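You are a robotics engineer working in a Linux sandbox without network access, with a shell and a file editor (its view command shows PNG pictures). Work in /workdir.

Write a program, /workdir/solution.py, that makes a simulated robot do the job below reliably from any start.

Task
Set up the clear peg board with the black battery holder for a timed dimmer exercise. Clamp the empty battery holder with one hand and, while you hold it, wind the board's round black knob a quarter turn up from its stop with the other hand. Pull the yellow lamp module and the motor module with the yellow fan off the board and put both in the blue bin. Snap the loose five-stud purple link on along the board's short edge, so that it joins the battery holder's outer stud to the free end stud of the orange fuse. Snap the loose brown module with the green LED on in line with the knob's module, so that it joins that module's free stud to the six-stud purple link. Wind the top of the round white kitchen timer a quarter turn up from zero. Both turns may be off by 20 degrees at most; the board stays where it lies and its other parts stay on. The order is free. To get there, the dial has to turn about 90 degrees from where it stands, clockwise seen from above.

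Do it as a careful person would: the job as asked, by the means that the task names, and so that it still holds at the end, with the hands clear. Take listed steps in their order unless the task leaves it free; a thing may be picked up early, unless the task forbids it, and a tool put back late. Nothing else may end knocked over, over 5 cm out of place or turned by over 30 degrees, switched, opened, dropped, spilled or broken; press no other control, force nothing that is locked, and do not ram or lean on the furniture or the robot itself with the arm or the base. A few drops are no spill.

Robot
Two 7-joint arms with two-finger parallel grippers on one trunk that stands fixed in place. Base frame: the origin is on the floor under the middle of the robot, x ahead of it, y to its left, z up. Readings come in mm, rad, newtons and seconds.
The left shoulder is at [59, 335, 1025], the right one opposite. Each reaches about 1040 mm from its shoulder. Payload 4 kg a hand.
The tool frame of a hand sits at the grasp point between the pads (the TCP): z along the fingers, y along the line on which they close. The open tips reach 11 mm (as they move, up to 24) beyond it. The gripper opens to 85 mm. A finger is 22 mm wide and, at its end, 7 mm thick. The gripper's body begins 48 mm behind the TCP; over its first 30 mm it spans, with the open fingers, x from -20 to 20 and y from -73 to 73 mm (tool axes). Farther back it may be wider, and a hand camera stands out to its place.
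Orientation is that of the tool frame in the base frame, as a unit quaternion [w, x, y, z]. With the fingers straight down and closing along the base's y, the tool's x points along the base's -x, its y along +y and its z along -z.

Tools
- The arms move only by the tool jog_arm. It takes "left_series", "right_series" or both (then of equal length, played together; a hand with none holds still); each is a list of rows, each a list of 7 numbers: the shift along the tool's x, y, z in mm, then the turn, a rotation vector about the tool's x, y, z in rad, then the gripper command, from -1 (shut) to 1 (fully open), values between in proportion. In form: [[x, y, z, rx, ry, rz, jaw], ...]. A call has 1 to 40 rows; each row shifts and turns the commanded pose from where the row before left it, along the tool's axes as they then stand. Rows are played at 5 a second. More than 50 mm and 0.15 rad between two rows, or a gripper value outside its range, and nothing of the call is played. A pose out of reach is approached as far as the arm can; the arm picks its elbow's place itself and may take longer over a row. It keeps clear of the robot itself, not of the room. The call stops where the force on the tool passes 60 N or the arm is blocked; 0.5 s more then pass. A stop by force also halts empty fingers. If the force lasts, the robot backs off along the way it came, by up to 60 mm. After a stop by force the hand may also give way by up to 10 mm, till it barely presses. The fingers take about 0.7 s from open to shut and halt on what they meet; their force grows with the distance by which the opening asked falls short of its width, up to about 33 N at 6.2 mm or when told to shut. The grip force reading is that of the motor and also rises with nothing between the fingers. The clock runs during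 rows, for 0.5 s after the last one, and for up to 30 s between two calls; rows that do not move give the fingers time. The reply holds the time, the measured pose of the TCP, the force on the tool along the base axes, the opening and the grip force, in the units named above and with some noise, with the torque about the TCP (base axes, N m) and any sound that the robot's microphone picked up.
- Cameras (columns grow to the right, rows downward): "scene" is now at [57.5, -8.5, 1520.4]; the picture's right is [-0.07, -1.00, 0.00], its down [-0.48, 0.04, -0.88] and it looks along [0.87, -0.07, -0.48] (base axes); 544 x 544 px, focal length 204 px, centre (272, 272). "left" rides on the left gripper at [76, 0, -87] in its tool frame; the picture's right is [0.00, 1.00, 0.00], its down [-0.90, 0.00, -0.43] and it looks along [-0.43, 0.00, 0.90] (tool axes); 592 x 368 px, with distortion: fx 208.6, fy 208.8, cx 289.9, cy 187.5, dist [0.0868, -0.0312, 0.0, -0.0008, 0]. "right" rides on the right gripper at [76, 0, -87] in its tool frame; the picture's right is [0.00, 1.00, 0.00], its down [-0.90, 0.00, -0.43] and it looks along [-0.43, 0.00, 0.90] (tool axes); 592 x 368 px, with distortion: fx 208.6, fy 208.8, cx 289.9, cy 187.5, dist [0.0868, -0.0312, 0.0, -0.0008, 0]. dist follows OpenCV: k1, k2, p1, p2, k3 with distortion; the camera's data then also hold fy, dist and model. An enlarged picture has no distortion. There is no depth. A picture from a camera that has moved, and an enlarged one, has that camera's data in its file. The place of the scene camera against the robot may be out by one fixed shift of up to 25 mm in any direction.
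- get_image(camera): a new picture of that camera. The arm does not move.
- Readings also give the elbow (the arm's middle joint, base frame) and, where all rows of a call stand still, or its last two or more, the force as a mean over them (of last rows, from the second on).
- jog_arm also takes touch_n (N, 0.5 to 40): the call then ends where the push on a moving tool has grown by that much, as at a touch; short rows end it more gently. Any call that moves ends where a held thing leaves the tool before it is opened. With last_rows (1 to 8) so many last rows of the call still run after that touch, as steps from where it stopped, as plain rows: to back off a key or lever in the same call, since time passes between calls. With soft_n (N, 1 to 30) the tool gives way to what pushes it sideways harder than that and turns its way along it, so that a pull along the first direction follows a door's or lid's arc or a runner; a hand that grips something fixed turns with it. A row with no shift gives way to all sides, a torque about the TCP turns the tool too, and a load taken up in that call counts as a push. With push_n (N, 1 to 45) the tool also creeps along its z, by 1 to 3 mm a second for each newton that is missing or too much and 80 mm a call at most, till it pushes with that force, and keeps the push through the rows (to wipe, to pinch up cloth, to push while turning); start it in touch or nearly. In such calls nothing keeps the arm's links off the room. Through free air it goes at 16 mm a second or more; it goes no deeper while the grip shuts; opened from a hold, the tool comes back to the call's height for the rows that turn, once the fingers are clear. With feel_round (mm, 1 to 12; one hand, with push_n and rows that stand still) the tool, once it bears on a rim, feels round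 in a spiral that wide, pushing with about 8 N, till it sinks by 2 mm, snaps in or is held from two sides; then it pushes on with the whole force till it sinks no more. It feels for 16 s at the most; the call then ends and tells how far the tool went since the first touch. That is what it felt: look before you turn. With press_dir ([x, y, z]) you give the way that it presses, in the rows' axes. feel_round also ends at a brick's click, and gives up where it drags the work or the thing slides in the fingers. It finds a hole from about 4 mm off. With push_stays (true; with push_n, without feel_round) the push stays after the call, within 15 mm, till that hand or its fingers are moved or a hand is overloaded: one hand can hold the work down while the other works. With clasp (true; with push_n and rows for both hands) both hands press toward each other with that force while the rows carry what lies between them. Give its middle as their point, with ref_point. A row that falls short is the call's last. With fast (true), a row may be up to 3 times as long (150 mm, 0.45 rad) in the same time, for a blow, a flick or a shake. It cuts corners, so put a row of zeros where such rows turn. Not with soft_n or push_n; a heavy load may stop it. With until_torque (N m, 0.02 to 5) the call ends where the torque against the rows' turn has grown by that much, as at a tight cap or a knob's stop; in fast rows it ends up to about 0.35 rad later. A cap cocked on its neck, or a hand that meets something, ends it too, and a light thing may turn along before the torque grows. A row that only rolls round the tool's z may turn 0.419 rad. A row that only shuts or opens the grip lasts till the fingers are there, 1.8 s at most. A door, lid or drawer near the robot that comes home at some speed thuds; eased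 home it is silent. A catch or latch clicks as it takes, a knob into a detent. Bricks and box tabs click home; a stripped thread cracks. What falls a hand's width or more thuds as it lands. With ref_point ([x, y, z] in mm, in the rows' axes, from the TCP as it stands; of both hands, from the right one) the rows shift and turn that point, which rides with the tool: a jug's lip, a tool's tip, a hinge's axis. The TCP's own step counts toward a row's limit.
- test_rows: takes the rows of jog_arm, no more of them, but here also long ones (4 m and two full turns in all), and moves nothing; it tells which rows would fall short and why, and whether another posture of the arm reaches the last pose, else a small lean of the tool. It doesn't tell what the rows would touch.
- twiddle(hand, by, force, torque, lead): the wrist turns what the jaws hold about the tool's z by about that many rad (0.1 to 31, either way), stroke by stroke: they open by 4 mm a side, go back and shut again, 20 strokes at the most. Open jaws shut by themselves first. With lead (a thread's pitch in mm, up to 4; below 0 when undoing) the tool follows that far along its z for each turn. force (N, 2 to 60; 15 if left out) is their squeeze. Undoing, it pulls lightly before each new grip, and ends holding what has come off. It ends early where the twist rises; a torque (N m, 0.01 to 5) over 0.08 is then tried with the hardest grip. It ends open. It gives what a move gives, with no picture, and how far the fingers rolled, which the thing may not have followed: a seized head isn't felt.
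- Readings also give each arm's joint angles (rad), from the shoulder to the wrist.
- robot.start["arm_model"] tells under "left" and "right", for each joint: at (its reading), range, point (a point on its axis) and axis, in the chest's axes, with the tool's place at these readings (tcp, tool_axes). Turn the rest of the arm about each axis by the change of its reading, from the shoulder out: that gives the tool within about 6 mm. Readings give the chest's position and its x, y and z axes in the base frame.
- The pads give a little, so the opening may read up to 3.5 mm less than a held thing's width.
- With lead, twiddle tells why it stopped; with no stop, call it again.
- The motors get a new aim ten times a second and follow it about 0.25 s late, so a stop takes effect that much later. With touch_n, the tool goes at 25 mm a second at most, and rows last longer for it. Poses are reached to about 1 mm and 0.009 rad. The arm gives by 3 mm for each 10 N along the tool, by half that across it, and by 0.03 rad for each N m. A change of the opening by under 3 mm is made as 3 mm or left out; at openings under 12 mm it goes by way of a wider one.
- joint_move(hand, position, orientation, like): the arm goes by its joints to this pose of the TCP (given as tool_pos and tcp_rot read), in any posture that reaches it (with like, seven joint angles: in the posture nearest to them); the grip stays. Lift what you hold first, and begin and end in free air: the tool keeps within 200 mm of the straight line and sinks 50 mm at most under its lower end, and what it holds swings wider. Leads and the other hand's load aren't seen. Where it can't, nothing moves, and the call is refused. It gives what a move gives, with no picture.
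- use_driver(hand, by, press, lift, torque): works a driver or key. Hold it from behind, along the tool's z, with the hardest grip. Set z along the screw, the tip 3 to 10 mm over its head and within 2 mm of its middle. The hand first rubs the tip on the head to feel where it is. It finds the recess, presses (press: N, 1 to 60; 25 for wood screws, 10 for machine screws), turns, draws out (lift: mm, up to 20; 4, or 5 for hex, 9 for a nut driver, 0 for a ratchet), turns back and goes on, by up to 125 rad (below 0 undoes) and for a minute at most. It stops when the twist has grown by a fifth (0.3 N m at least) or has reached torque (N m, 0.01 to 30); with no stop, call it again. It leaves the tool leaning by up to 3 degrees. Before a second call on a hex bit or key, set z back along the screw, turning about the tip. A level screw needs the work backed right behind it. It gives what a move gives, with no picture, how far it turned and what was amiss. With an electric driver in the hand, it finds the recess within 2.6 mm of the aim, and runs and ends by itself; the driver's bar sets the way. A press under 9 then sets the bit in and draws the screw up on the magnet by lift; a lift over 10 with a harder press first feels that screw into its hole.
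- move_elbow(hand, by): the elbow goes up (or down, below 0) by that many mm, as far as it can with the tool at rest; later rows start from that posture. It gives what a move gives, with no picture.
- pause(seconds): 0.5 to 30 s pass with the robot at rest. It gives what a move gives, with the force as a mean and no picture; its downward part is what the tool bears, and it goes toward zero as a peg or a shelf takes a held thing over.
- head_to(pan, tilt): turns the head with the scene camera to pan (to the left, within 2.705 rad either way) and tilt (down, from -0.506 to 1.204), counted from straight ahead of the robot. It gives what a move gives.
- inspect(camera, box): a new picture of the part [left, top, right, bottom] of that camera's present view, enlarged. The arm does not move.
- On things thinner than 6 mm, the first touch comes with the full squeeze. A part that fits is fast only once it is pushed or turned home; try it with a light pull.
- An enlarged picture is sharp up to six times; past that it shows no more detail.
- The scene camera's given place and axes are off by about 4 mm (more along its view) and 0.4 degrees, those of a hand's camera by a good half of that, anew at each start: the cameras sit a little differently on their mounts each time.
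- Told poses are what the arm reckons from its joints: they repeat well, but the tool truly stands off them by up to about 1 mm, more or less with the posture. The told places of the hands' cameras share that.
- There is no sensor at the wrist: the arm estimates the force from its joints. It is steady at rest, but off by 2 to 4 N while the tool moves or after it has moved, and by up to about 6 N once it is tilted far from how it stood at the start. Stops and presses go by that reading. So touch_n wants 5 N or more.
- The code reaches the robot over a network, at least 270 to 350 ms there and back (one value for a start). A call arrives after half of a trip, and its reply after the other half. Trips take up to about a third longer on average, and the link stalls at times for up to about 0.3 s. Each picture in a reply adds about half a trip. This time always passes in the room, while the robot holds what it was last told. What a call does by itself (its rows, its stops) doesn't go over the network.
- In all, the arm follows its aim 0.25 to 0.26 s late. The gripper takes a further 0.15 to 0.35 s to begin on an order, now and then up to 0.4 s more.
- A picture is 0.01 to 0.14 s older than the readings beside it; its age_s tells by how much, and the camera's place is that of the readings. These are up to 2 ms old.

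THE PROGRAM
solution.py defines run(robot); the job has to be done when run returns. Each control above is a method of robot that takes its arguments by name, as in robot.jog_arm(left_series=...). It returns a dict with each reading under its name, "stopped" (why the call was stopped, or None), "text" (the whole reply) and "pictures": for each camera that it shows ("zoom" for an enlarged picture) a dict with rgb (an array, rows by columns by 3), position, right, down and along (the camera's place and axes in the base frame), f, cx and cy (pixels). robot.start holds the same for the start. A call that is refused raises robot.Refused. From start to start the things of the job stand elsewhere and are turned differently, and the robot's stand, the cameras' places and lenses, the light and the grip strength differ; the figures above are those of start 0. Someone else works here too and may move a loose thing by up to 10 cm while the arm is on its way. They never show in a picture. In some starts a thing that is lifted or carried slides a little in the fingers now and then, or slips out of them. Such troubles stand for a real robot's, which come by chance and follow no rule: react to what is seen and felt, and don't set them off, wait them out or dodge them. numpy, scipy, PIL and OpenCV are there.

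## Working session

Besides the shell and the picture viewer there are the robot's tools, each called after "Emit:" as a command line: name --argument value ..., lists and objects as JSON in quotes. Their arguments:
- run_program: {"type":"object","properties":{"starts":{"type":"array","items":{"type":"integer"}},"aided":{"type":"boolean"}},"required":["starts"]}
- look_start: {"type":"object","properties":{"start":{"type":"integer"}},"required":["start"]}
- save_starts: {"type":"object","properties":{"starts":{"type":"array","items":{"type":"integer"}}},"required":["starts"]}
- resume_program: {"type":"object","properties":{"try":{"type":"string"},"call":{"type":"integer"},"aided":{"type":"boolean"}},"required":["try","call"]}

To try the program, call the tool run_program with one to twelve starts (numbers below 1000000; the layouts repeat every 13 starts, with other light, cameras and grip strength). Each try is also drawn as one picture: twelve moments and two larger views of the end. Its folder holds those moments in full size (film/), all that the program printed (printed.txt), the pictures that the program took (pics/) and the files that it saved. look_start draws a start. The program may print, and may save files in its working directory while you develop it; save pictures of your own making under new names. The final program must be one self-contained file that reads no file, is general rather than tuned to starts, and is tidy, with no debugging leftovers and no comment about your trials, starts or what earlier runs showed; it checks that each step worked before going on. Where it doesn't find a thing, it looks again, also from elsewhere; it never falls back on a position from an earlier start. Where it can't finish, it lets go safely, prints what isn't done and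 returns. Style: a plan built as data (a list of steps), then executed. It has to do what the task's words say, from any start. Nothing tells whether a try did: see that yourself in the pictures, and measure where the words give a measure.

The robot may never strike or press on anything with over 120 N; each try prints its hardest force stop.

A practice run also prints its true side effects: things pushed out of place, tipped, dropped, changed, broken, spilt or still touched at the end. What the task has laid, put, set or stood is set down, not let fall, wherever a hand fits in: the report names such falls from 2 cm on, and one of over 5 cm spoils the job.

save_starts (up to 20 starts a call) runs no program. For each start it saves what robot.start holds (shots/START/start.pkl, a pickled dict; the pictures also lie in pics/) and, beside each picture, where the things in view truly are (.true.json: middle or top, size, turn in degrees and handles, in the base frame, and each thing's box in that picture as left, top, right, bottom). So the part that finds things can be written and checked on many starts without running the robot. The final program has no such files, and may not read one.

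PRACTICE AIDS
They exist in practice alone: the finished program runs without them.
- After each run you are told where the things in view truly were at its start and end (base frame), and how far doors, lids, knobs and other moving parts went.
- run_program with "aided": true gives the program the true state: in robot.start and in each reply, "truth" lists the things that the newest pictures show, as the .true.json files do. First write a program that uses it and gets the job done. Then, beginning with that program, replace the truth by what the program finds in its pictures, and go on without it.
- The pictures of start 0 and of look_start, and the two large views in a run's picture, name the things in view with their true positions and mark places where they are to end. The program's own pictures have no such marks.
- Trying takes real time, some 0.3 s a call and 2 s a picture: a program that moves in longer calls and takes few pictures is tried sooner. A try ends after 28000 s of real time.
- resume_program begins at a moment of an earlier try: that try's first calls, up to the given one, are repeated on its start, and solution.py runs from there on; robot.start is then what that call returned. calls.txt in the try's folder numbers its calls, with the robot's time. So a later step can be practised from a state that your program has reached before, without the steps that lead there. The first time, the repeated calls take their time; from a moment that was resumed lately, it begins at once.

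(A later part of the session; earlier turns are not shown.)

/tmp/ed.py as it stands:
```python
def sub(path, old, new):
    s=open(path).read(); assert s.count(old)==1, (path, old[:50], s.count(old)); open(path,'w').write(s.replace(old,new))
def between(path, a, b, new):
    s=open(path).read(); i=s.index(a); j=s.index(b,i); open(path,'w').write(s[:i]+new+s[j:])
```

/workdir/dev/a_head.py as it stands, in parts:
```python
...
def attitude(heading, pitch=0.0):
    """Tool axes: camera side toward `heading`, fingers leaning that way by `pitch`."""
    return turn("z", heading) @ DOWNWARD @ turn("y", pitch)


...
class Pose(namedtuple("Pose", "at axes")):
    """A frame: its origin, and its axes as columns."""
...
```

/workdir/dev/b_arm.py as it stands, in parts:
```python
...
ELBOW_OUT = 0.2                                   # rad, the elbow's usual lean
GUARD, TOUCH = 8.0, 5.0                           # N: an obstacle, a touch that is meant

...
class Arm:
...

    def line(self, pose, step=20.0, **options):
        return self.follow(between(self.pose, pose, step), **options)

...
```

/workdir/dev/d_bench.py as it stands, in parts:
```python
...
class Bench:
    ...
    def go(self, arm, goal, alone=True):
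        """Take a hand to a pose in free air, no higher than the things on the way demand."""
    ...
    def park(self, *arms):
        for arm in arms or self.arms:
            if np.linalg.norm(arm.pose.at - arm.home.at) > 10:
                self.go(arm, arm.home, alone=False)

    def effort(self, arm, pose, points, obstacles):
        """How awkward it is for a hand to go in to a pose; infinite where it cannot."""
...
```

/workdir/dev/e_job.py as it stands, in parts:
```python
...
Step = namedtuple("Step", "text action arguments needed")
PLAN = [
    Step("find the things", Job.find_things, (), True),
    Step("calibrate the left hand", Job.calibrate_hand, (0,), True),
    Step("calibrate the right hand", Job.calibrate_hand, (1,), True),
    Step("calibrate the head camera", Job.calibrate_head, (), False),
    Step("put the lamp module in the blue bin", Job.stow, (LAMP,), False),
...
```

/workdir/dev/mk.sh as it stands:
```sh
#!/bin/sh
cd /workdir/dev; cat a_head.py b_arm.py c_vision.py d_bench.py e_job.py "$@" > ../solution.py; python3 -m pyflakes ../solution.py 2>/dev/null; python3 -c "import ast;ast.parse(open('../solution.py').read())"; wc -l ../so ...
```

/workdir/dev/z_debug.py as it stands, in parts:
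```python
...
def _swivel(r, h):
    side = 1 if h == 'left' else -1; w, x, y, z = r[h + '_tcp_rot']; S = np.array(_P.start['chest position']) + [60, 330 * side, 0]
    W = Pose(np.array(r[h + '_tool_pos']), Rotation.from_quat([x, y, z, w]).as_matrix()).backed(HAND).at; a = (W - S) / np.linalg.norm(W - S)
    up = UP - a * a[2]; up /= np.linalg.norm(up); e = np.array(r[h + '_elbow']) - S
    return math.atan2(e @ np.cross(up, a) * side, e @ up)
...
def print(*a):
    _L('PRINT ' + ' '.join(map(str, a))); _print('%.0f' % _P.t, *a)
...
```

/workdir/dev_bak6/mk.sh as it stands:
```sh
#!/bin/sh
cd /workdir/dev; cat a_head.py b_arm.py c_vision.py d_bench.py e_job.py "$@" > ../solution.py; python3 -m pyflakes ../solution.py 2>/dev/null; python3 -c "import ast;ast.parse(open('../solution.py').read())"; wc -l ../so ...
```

```bash
cd /workdir/runs; for r in 057_start8 057_start3571 057_start2000; do echo $r; grep -E "==|jog l n=[0-9]{2}  p" $r/log.txt | sed -E 's/F=\[[^]]*\] w=[0-9.]+ g=[0-9-]+//' | cut -c1-110 | head -24; done; grep -m2 "would meet" 057_start3571/log.txt | cut -c1-260;  grep -m2 "would meet" 057_start8/log.txt | cut -c1-260; grep -h -E "OFF_HOLD|OFF_SEAT" 057_*/log.txt | cut -c1-80 | paste - -
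```

```text
057_start8
  0   0.0 == find the things 
  1   6.4   jog l n=27  p=[ 299.9  470.  1180.5]  q7=0.41 sw=0.19  
 10  14.1 == calibrate the left hand 
 11  26.8   jog l n=16  p=[ 506.8  193.6 1050.6]  q7=1.54 sw=-0.16  
 13  33.9   jog l n=24  p=[ 521.5  174.4 1052.3]  q7=-1.00 sw=-0.58  
 15  39.0   jog l n=13  p=[ 515.8  180.9 1054.1]  q7=0.26 sw=-0.34  
 21  50.2 == calibrate the right hand 
 22  54.8   jog l n=18  p=[ 298.3  469.4 1179.2]  q7=0.28 sw=0.34  
 33  83.9 == calibrate the head camera 
 41  89.4 == put the lamp module in the blue bin 
 42 103.5   jog l n=22  p=[ 807.1   43.7 1105.1]  q7=0.33 sw=-0.51  
 44 115.3   jog l n=22  p=[ 297.9  468.6 1179.9]  q7=0.27 sw=0.35  
 66 162.7 == put the fan module in the blue bin 
 67 170.9   jog l n=21  p=[ 801.8   43.3 1106.4]  q7=0.33 sw=-0.49  
 69 182.8   jog l n=28  p=[ 472.7   80.2 1034.9]  q7=2.38 sw=-0.06  
 77 203.4   jog l n=28  p=[ 808.7  -11.8 1120.9]  q7=0.15 sw=-0.52  
 82 218.3   jog l n=14  p=[ 809.1  -11.1 1122.9]  q7=0.16 sw=-0.55  
 83 224.1   jog l n=23  p=[ 297.2  466.3 1178.5]  q7=0.24 sw=0.38  
 89 224.1 == clamp the holder and wind the knob 
 90 232.6   jog l n=15  p=[ 598.5  271.5 1005.4]  q7=0.21 sw=-0.59  
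131 364.8 == take the hands clear 
132 368.8   jog l n=15  p=[ 299.5  469.  1180.7]  q7=0.32 sw=0.29  
132 368.8 == see that the board's own parts are fast 
132 368.8 == snap on the five-stud link 
057_start3571
  0   0.0 == find the things 
  1   6.4   jog l n=27  p=[ 300.1  469.9 1179.7]  q7=0.47 sw=0.09  
 10  14.4 == calibrate the left hand 
 11  27.5   jog l n=16  p=[ 524.6  174.1 1052.6]  q7=1.40 sw=0.03  
 13  34.9   jog l n=24  p=[ 536.1  149.7 1050.9]  q7=-1.19 sw=-0.30  
 15  40.1   jog l n=13  p=[ 527.   158.1 1050.4]  q7=0.11 sw=-0.12  
 21  51.5 == calibrate the right hand 
 22  56.3   jog l n=19  p=[ 297.9  469.5 1179.3]  q7=0.42 sw=0.16  
 33  86.4 == calibrate the head camera 
 41  92.0 == put the lamp module in the blue bin 
 45 123.5   jog l n=30  p=[ 470.8  165.1 1046.7]  q7=2.56 sw=-0.02  
 53 144.2   jog l n=30  p=[ 786.6  -20.5 1116.3]  q7=-0.09 sw=-0.58  
 58 158.5   jog l n=13  p=[ 786.1  -20.2 1118.7]  q7=-0.09 sw=-0.57  
 59 164.0   jog l n=22  p=[ 298.1  468.6 1178.8]  q7=0.24 sw=0.39  
 65 164.0 == put the fan module in the blue bin 
 89 226.8 == clamp the holder and wind the knob 
 90 236.0   jog l n=15  p=[ 605.4  250.3 1004.5]  q7=0.12 sw=-0.62  
131 372.2 == take the hands clear 
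132 376.1   jog l n=15  p=[ 300.   471.1 1180.7]  q7=0.34 sw=0.28  
132 376.1 == see that the board's own parts are fast 
132 376.1 == snap on the five-stud link 
133 381.2   jog l n=17  p=[648.6 328.6 996.2]  q7=1.83 sw=-0.46  
140 395.5   jog l n=15  p=[ 504.1  279.4 1007.3]  q7=0.37 sw=-0.60  
156 423.0 == snap on the LED module 
057_start2000
  0   0.0 == find the things 
  1   6.3   jog l n=27  p=[ 300.4  470.3 1180.6]  q7=0.49 sw=0.08  
 10  14.1 == calibrate the left hand 
 11  27.4   jog l n=17  p=[ 545.3   56.9 1051.6]  q7=1.34 sw=0.16  
 13  34.7   jog l n=24  p=[ 539.    67.7 1053.6]  q7=-1.24 sw=-0.24  
 15  39.8   jog l n=13  p=[ 536.7   69.5 1053.7]  q7=0.04 sw=-0.03  
 21  52.1 == calibrate the right hand 
 22  57.3   jog l n=21  p=[ 298.6  469.4 1181. ]  q7=0.45 sw=0.12  
 33  86.7 == calibrate the head camera 
 41  92.2 == put the lamp module in the blue bin 
 42 104.9   jog l n=14  p=[ 649.3  300.2 1105.7]  q7=0.12 sw=-0.05  
 44 116.3   jog l n=12  p=[ 534.8   84.6 1003.8]  q7=-0.58 sw=-0.10  
 51 131.8   jog l n=13  p=[ 797.3  262.1 1066.3]  q7=-0.17 sw=-0.15  
 56 145.6   jog l n=12  p=[ 797.6  261.7 1066.4]  q7=-0.16 sw=-0.16  
 57 150.1   jog l n=18  p=[ 299.2  468.9 1180.2]  q7=0.48 sw=0.09  
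 63 150.1 == put the fan module in the blue bin 
 64 157.2   jog l n=14  p=[ 645.6  297.  1106. ]  q7=0.06 sw=-0.01  
 66 169.4   jog l n=30  p=[ 497.3  -28.8 1034.8]  q7=1.96 sw=0.23  
 74 191.1   jog l n=30  p=[ 747.2  305.  1108.2]  q7=0.12 sw=-0.02  
 79 205.3   jog l n=13  p=[ 746.3  305.1 1108.4]  q7=0.12 sw=-0.00  
 80 209.4   jog l n=16  p=[ 300.1  470.2 1180.2]  q7=0.50 sw=0.07  
 86 209.4 == clamp the holder and wind the knob 
 87 219.0   jog l n=17  p=[ 591.2  165.8 1006.6]  q7=-0.30 sw=0.05  
108 270.3 == see that the board's own parts are fast 
 94 248.3   jog r n=29  p=[ 473.9  100.1 1072.8] F=[ 0.6 -1.7 -0.1] w=28.4 g=0 q7=2.35 sw=0.30  ['right hand out of reach, approached as far as the arm can: row 27 (row 27: the arm would meet the other arm; short by 12.0 mm and 0.07 rad)']
101 271.7   jog r n=29  p=[ 474.5  101.4 1069.6] F=[-0.5  1.6  1.1] w=28.4 g=0 q7=2.36 sw=0.29  ['right hand out of reach, approached as far as the arm can: row 27 (row 27: the arm would meet the other arm; short by 10.0 mm and 0.052 rad)']
 94 244.8   jog r n=29  p=[ 456.4  112.1 1071.8] F=[0.  0.6 1.7] w=28.4 g=0 q7=2.16 sw=0.51  ['right hand out of reach, approached as far as the arm can: row 26 (row 26: the arm would meet the other arm; short by 3.0 mm and 0.017 rad)']
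101 267.2   jog r n=29  p=[ 451.9  104.1 1077.3] F=[-1.1  0.6  0.5] w=28.1 g=0 q7=2.09 sw=0.53  ['right hand out of reach, approached as far as the arm can: row 26 (row 26: the arm would meet the other arm; short by 12.0 mm and 0.07 rad)']
119 291.3 OFF_HOLD (array([-2.1, -1.4,  0. ]), None)	127 303.0 OFF_SEAT 0.7
144 339.6 OFF_HOLD (array([-2.1, -1.2,  0. ]), None)	152 351.4 OFF_SEAT 0.3
131 319.2 OFF_HOLD (array([0. , 0.2, 0. ]), None)	139 330.8 OFF_SEAT 0.4
155 364.9 OFF_HOLD (array([-0.1,  0.4,  0. ]), None)	163 376.4 OFF_SEAT 0.4
124 303.6 OFF_HOLD (array([-1.8, -0.8,  0. ]), None)	132 315.4 OFF_SEAT 0.4
148 350.4 OFF_HOLD (array([-0.6, -0.6,  0. ]), None)	156 362.0 OFF_SEAT 0.5
143 398.4 OFF_HOLD (array([2.3, 0.9, 0. ]), None)	151 410.0 OFF_SEAT 0.7
168 448.7 OFF_HOLD (array([ 1.6, -0.8,  0. ]), None)	176 460.8 OFF_SEAT 0.6
122 314.5 OFF_HOLD (array([-1.6, -0.4,  0. ]), None)	132 328.6 OFF_SEAT 1.0
150 370.8 OFF_HOLD (array([-1.2,  1. ,  0. ]), None)	158 382.5 OFF_SEAT 0.4
143 389.7 OFF_HOLD (array([1.4, 0.4, 0. ]), None)	151 401.4 OFF_SEAT 1.0
167 435.7 OFF_HOLD (array([1.2, 1.3, 0. ]), None)	175 447.4 OFF_SEAT 0.5
```

```bash
cd /workdir/dev; cat > y_elbow.py <<'EOF'


def _elb(self):
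    for arm in self.arms:
      n = arm.name
      for q3 in (0.0, -0.3):
        q = np.array(arm.reading[n + '_joint angles']); print('start', q.round(2).tolist(), round(_swivel(arm.reading, n), 2))
        like = q.copy(); like[0] += q3 - like[2]; like[2] = q3; like[1] = -0.09; like[4] = 0; like[6] = 0.52
        r = arm.reading = self.robot.joint_move(hand=n, position=list(arm.reading[n + '_tool_pos']), orientation=list(arm.reading[n + '_tcp_rot']), like=like.tolist())
        print(np.array(r[n + '_joint angles']).round(2).tolist(), round(_swivel(r, n), 2))
        arm.pose = arm.measured
        self.go(arm, Pose(np.array([598.0, 271 * arm.side, 1085]), attitude(0, -16)))
        print(np.array(arm.reading[n + '_joint angles']).round(2).tolist(), round(_swivel(arm.reading, n), 2))
        self.park(arm)
PLAN[:] = [Step('elbow', _elb, (), False)]
EOF
./mk.sh y_elbow.py z_debug.py
```

```text
1725 ../solution.py
```

Emit:
resume_program --try "055_start8" --call 80

```text
start 8: the program ran to its end; ended at 262 s after 24 calls; force stops 0; side effects: none; picture: runs/058_start8/film.png
truly, at the start (base frame, mm): battery holder middle [573.0, 273.0, 915.0], turned -93.0 degrees; dimmer knob middle [462.0, 138.0, 924.0], turned to 0.0 degrees (shut 0.0, open 270.0); lamp module middle [521.0, 191.0, 928.0], turned -93.0 degrees; spares bin middle [911.0, 1.0, 962.0], turned -67.0 degrees; fan motor middle [515.0, 79.0, 929.0], turned -93.0 degrees; practice board middle [520.0, 177.0, 904.0], turned -93.0 degrees; dial middle [644.0, -70.0, 948.0], turned to 0.0 degrees (shut 0.0, open 355.0); fan middle [515.0, 79.0, 950.0], turned to -0.0 degrees (shut 0.0, open 360.0); fan key middle [459.0, 82.0, 920.0], slid to -0.0 (shut 0.0, open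 3.0); green led module middle [520.0, -92.0, 906.0], turned 0.0 degrees; push key module middle [459.0, 82.0, 911.0], turned -93.0 degrees; medium link middle [433.0, 111.0, 917.0], turned -93.0 degrees; dimmer module middle [462.0, 138.0, 911.0], turned -93.0 degrees; medium link middle [438.0, 223.0, 917.0], turned -93.0 degrees; fuse module middle [441.0, 279.0, 910.0], turned -93.0 degrees; lamp switch module middle [465.0, 194.0, 910.0], turned -93.0 degrees
truly, at the end (base frame, mm): battery holder middle [573.0, 274.0, 915.0], turned -93.0 degrees; dimmer knob middle [462.0, 139.0, 924.0], turned to 0.0 degrees (shut 0.0, open 270.0); lamp module middle [836.0, -18.0, 913.0], turned 86.0 degrees; spares bin middle [911.0, 1.0, 962.0], turned -67.0 degrees; fan motor middle [870.0, -25.0, 938.0], turned 62.0 degrees; practice board middle [520.0, 178.0, 904.0], turned -93.0 degrees; dial middle [644.0, -70.0, 948.0], turned to 0.0 degrees (shut 0.0, open 355.0); five-stud link middle [650.0, 338.0, 905.0], turned 0.0 degrees; six-stud link middle [547.0, 149.0, 910.0], turned -93.0 degrees; lamp switch module middle [465.0, 195.0, 910.0], turned -93.0 degrees; fuse module middle [441.0, 280.0, 910.0], turned -93.0 degrees; medium link middle [438.0, 224.0, 917.0], turned -93.0 degrees; dimmer module middle [462.0, 139.0, 911.0], turned -93.0 degrees; medium link middle [433.0, 112.0, 917.0], turned -93.0 degrees; push key module middle [459.0, 83.0, 911.0], turned -93.0 degrees; left side bench drawer middle [596.0, 304.0, 778.0], slid to 0.0 (shut 0.0, open 415.0)
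truly, parts that move: dimmer knob turns from 0 (shut) to 270 (open) degrees: 0 at the start, 0 to 0 on the way, 0 at the end; dial turns from 0 (shut) to 355 (open) degrees: 0 at the start, 0 to 0 on the way, 0 at the end; fan turns from 0 (shut) to 360 (open) degrees: -0 at the start, -0 to -0 on the way, -0 at the end; fan key slides from 0 (shut) to 3 (open) mm: -0 at the start, -0 to -0 on the way, -0 at the end; left side bench drawer slides from 0 (shut) to 415 (open) mm: 0 at the start, 0 to 0 on the way, 0 at the end
0 start [0.61, -0.19, 0.92, 1.52, 0.15, 1.73, 0.32] 0.3
225 [-0.35, -0.09, 0.16, 1.51, 0.01, 1.71, 0.51] 0.05
230 elbow: the left arm fell short
230 start [0.07, 0.8, -0.07, 0.57, 0.02, 2.05, -0.12] 0.12
231 [0.09, 0.8, -0.01, 0.57, -0.02, 2.05, -0.1] 0.07
233 elbow: the left arm fell short
233 start [0.1, 0.8, 0.03, 0.56, -0.05, 2.05, -0.09] 0.03
234 [0.1, 0.8, 0.03, 0.56, -0.05, 2.05, -0.09] 0.03
236 elbow: the left arm fell short
236 start [0.1, 0.8, 0.03, 0.56, -0.05, 2.05, -0.09] 0.04
237 [0.11, 0.8, 0.08, 0.56, -0.08, 2.05, -0.08] -0.0
239 elbow: the left arm fell short
239 start [0.08, 0.8, -0.02, 0.56, -0.01, 2.06, -0.11] 0.08
240 [0.08, 0.8, -0.02, 0.56, -0.02, 2.05, -0.11] 0.08
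242 elbow: the left arm fell short
242 start [0.08, 0.8, -0.02, 0.56, -0.02, 2.05, -0.11] 0.08
243 [0.08, 0.8, -0.02, 0.56, -0.02, 2.05, -0.11] 0.08
244 elbow: the left arm fell short
244 start [0.1, 0.8, 0.04, 0.56, -0.06, 2.05, -0.09] 0.03
246 [0.1, 0.8, 0.04, 0.56, -0.06, 2.05, -0.09] 0.03
247 elbow: the left arm fell short
247 start [0.1, 0.8, 0.04, 0.56, -0.06, 2.05, -0.09] 0.03
248 [0.1, 0.8, 0.04, 0.56, -0.06, 2.05, -0.09] 0.03
250 elbow: the left arm fell short
250 start [0.1, 0.8, 0.04, 0.56, -0.05, 2.05, -0.09] 0.03
252 [0.08, 0.8, -0.04, 0.56, -0.01, 2.05, -0.11] 0.09
253 elbow: the left arm fell short
253 start [0.1, 0.8, 0.03, 0.56, -0.05, 2.05, -0.09] 0.04
254 [0.1, 0.8, 0.03, 0.56, -0.05, 2.05, -0.09] 0.04
256 elbow: the left arm fell short
256 start [0.09, 0.8, -0.01, 0.56, -0.03, 2.05, -0.1] 0.06
257 [0.09, 0.8, -0.01, 0.56, -0.03, 2.05, -0.1] 0.06
259 elbow: the left arm fell short
259 start [0.09, 0.8, -0.01, 0.56, -0.03, 2.05, -0.1] 0.06
260 [0.09, 0.8, -0.01, 0.56, -0.03, 2.05, -0.1] 0.06
262 elbow: the left arm fell short
262 Not done: elbow
sounds
```

```bash
cd /workdir/dev; cat > /tmp/e3.py <<'EOF'
exec(open('/tmp/ed.py').read())
A,B,C,D,E,Z=['/workdir/dev/%s.py'%n for n in ('a_head','b_arm','c_vision','d_bench','e_job','z_debug')]
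sub(B,"GUARD, TOUCH =","HOME_JOINTS = [-0.53, -0.09, 0.0, 1.52, 0.0, 1.71, 0.52]\nGUARD, TOUCH =")
sub(B,'''    def line(self, pose''','''    def untwist(self):
        """At home, undo the twist that long reaches leave in the upper arm: it swings the elbow inward."""
        if abs(self.reading[self.name + "_joint angles"][2]) > 0.35 and not self.load:
            self.reading = self.robot.joint_move(
                hand=self.name, position=self.home.at.tolist(), orientation=[0.0, 1.0, 0.0, 0.0], like=HOME_JOINTS)
            self.pose = self.measured

    def line(self, pose''')
sub(D,"""                self.go(arm, arm.home, alone=False)
""","""                self.go(arm, arm.home, alone=False)
                arm.untwist()
""")
EOF
python3 /tmp/e3.py; ./mk.sh z_debug.py
```

```text
1719 ../solution.py
```

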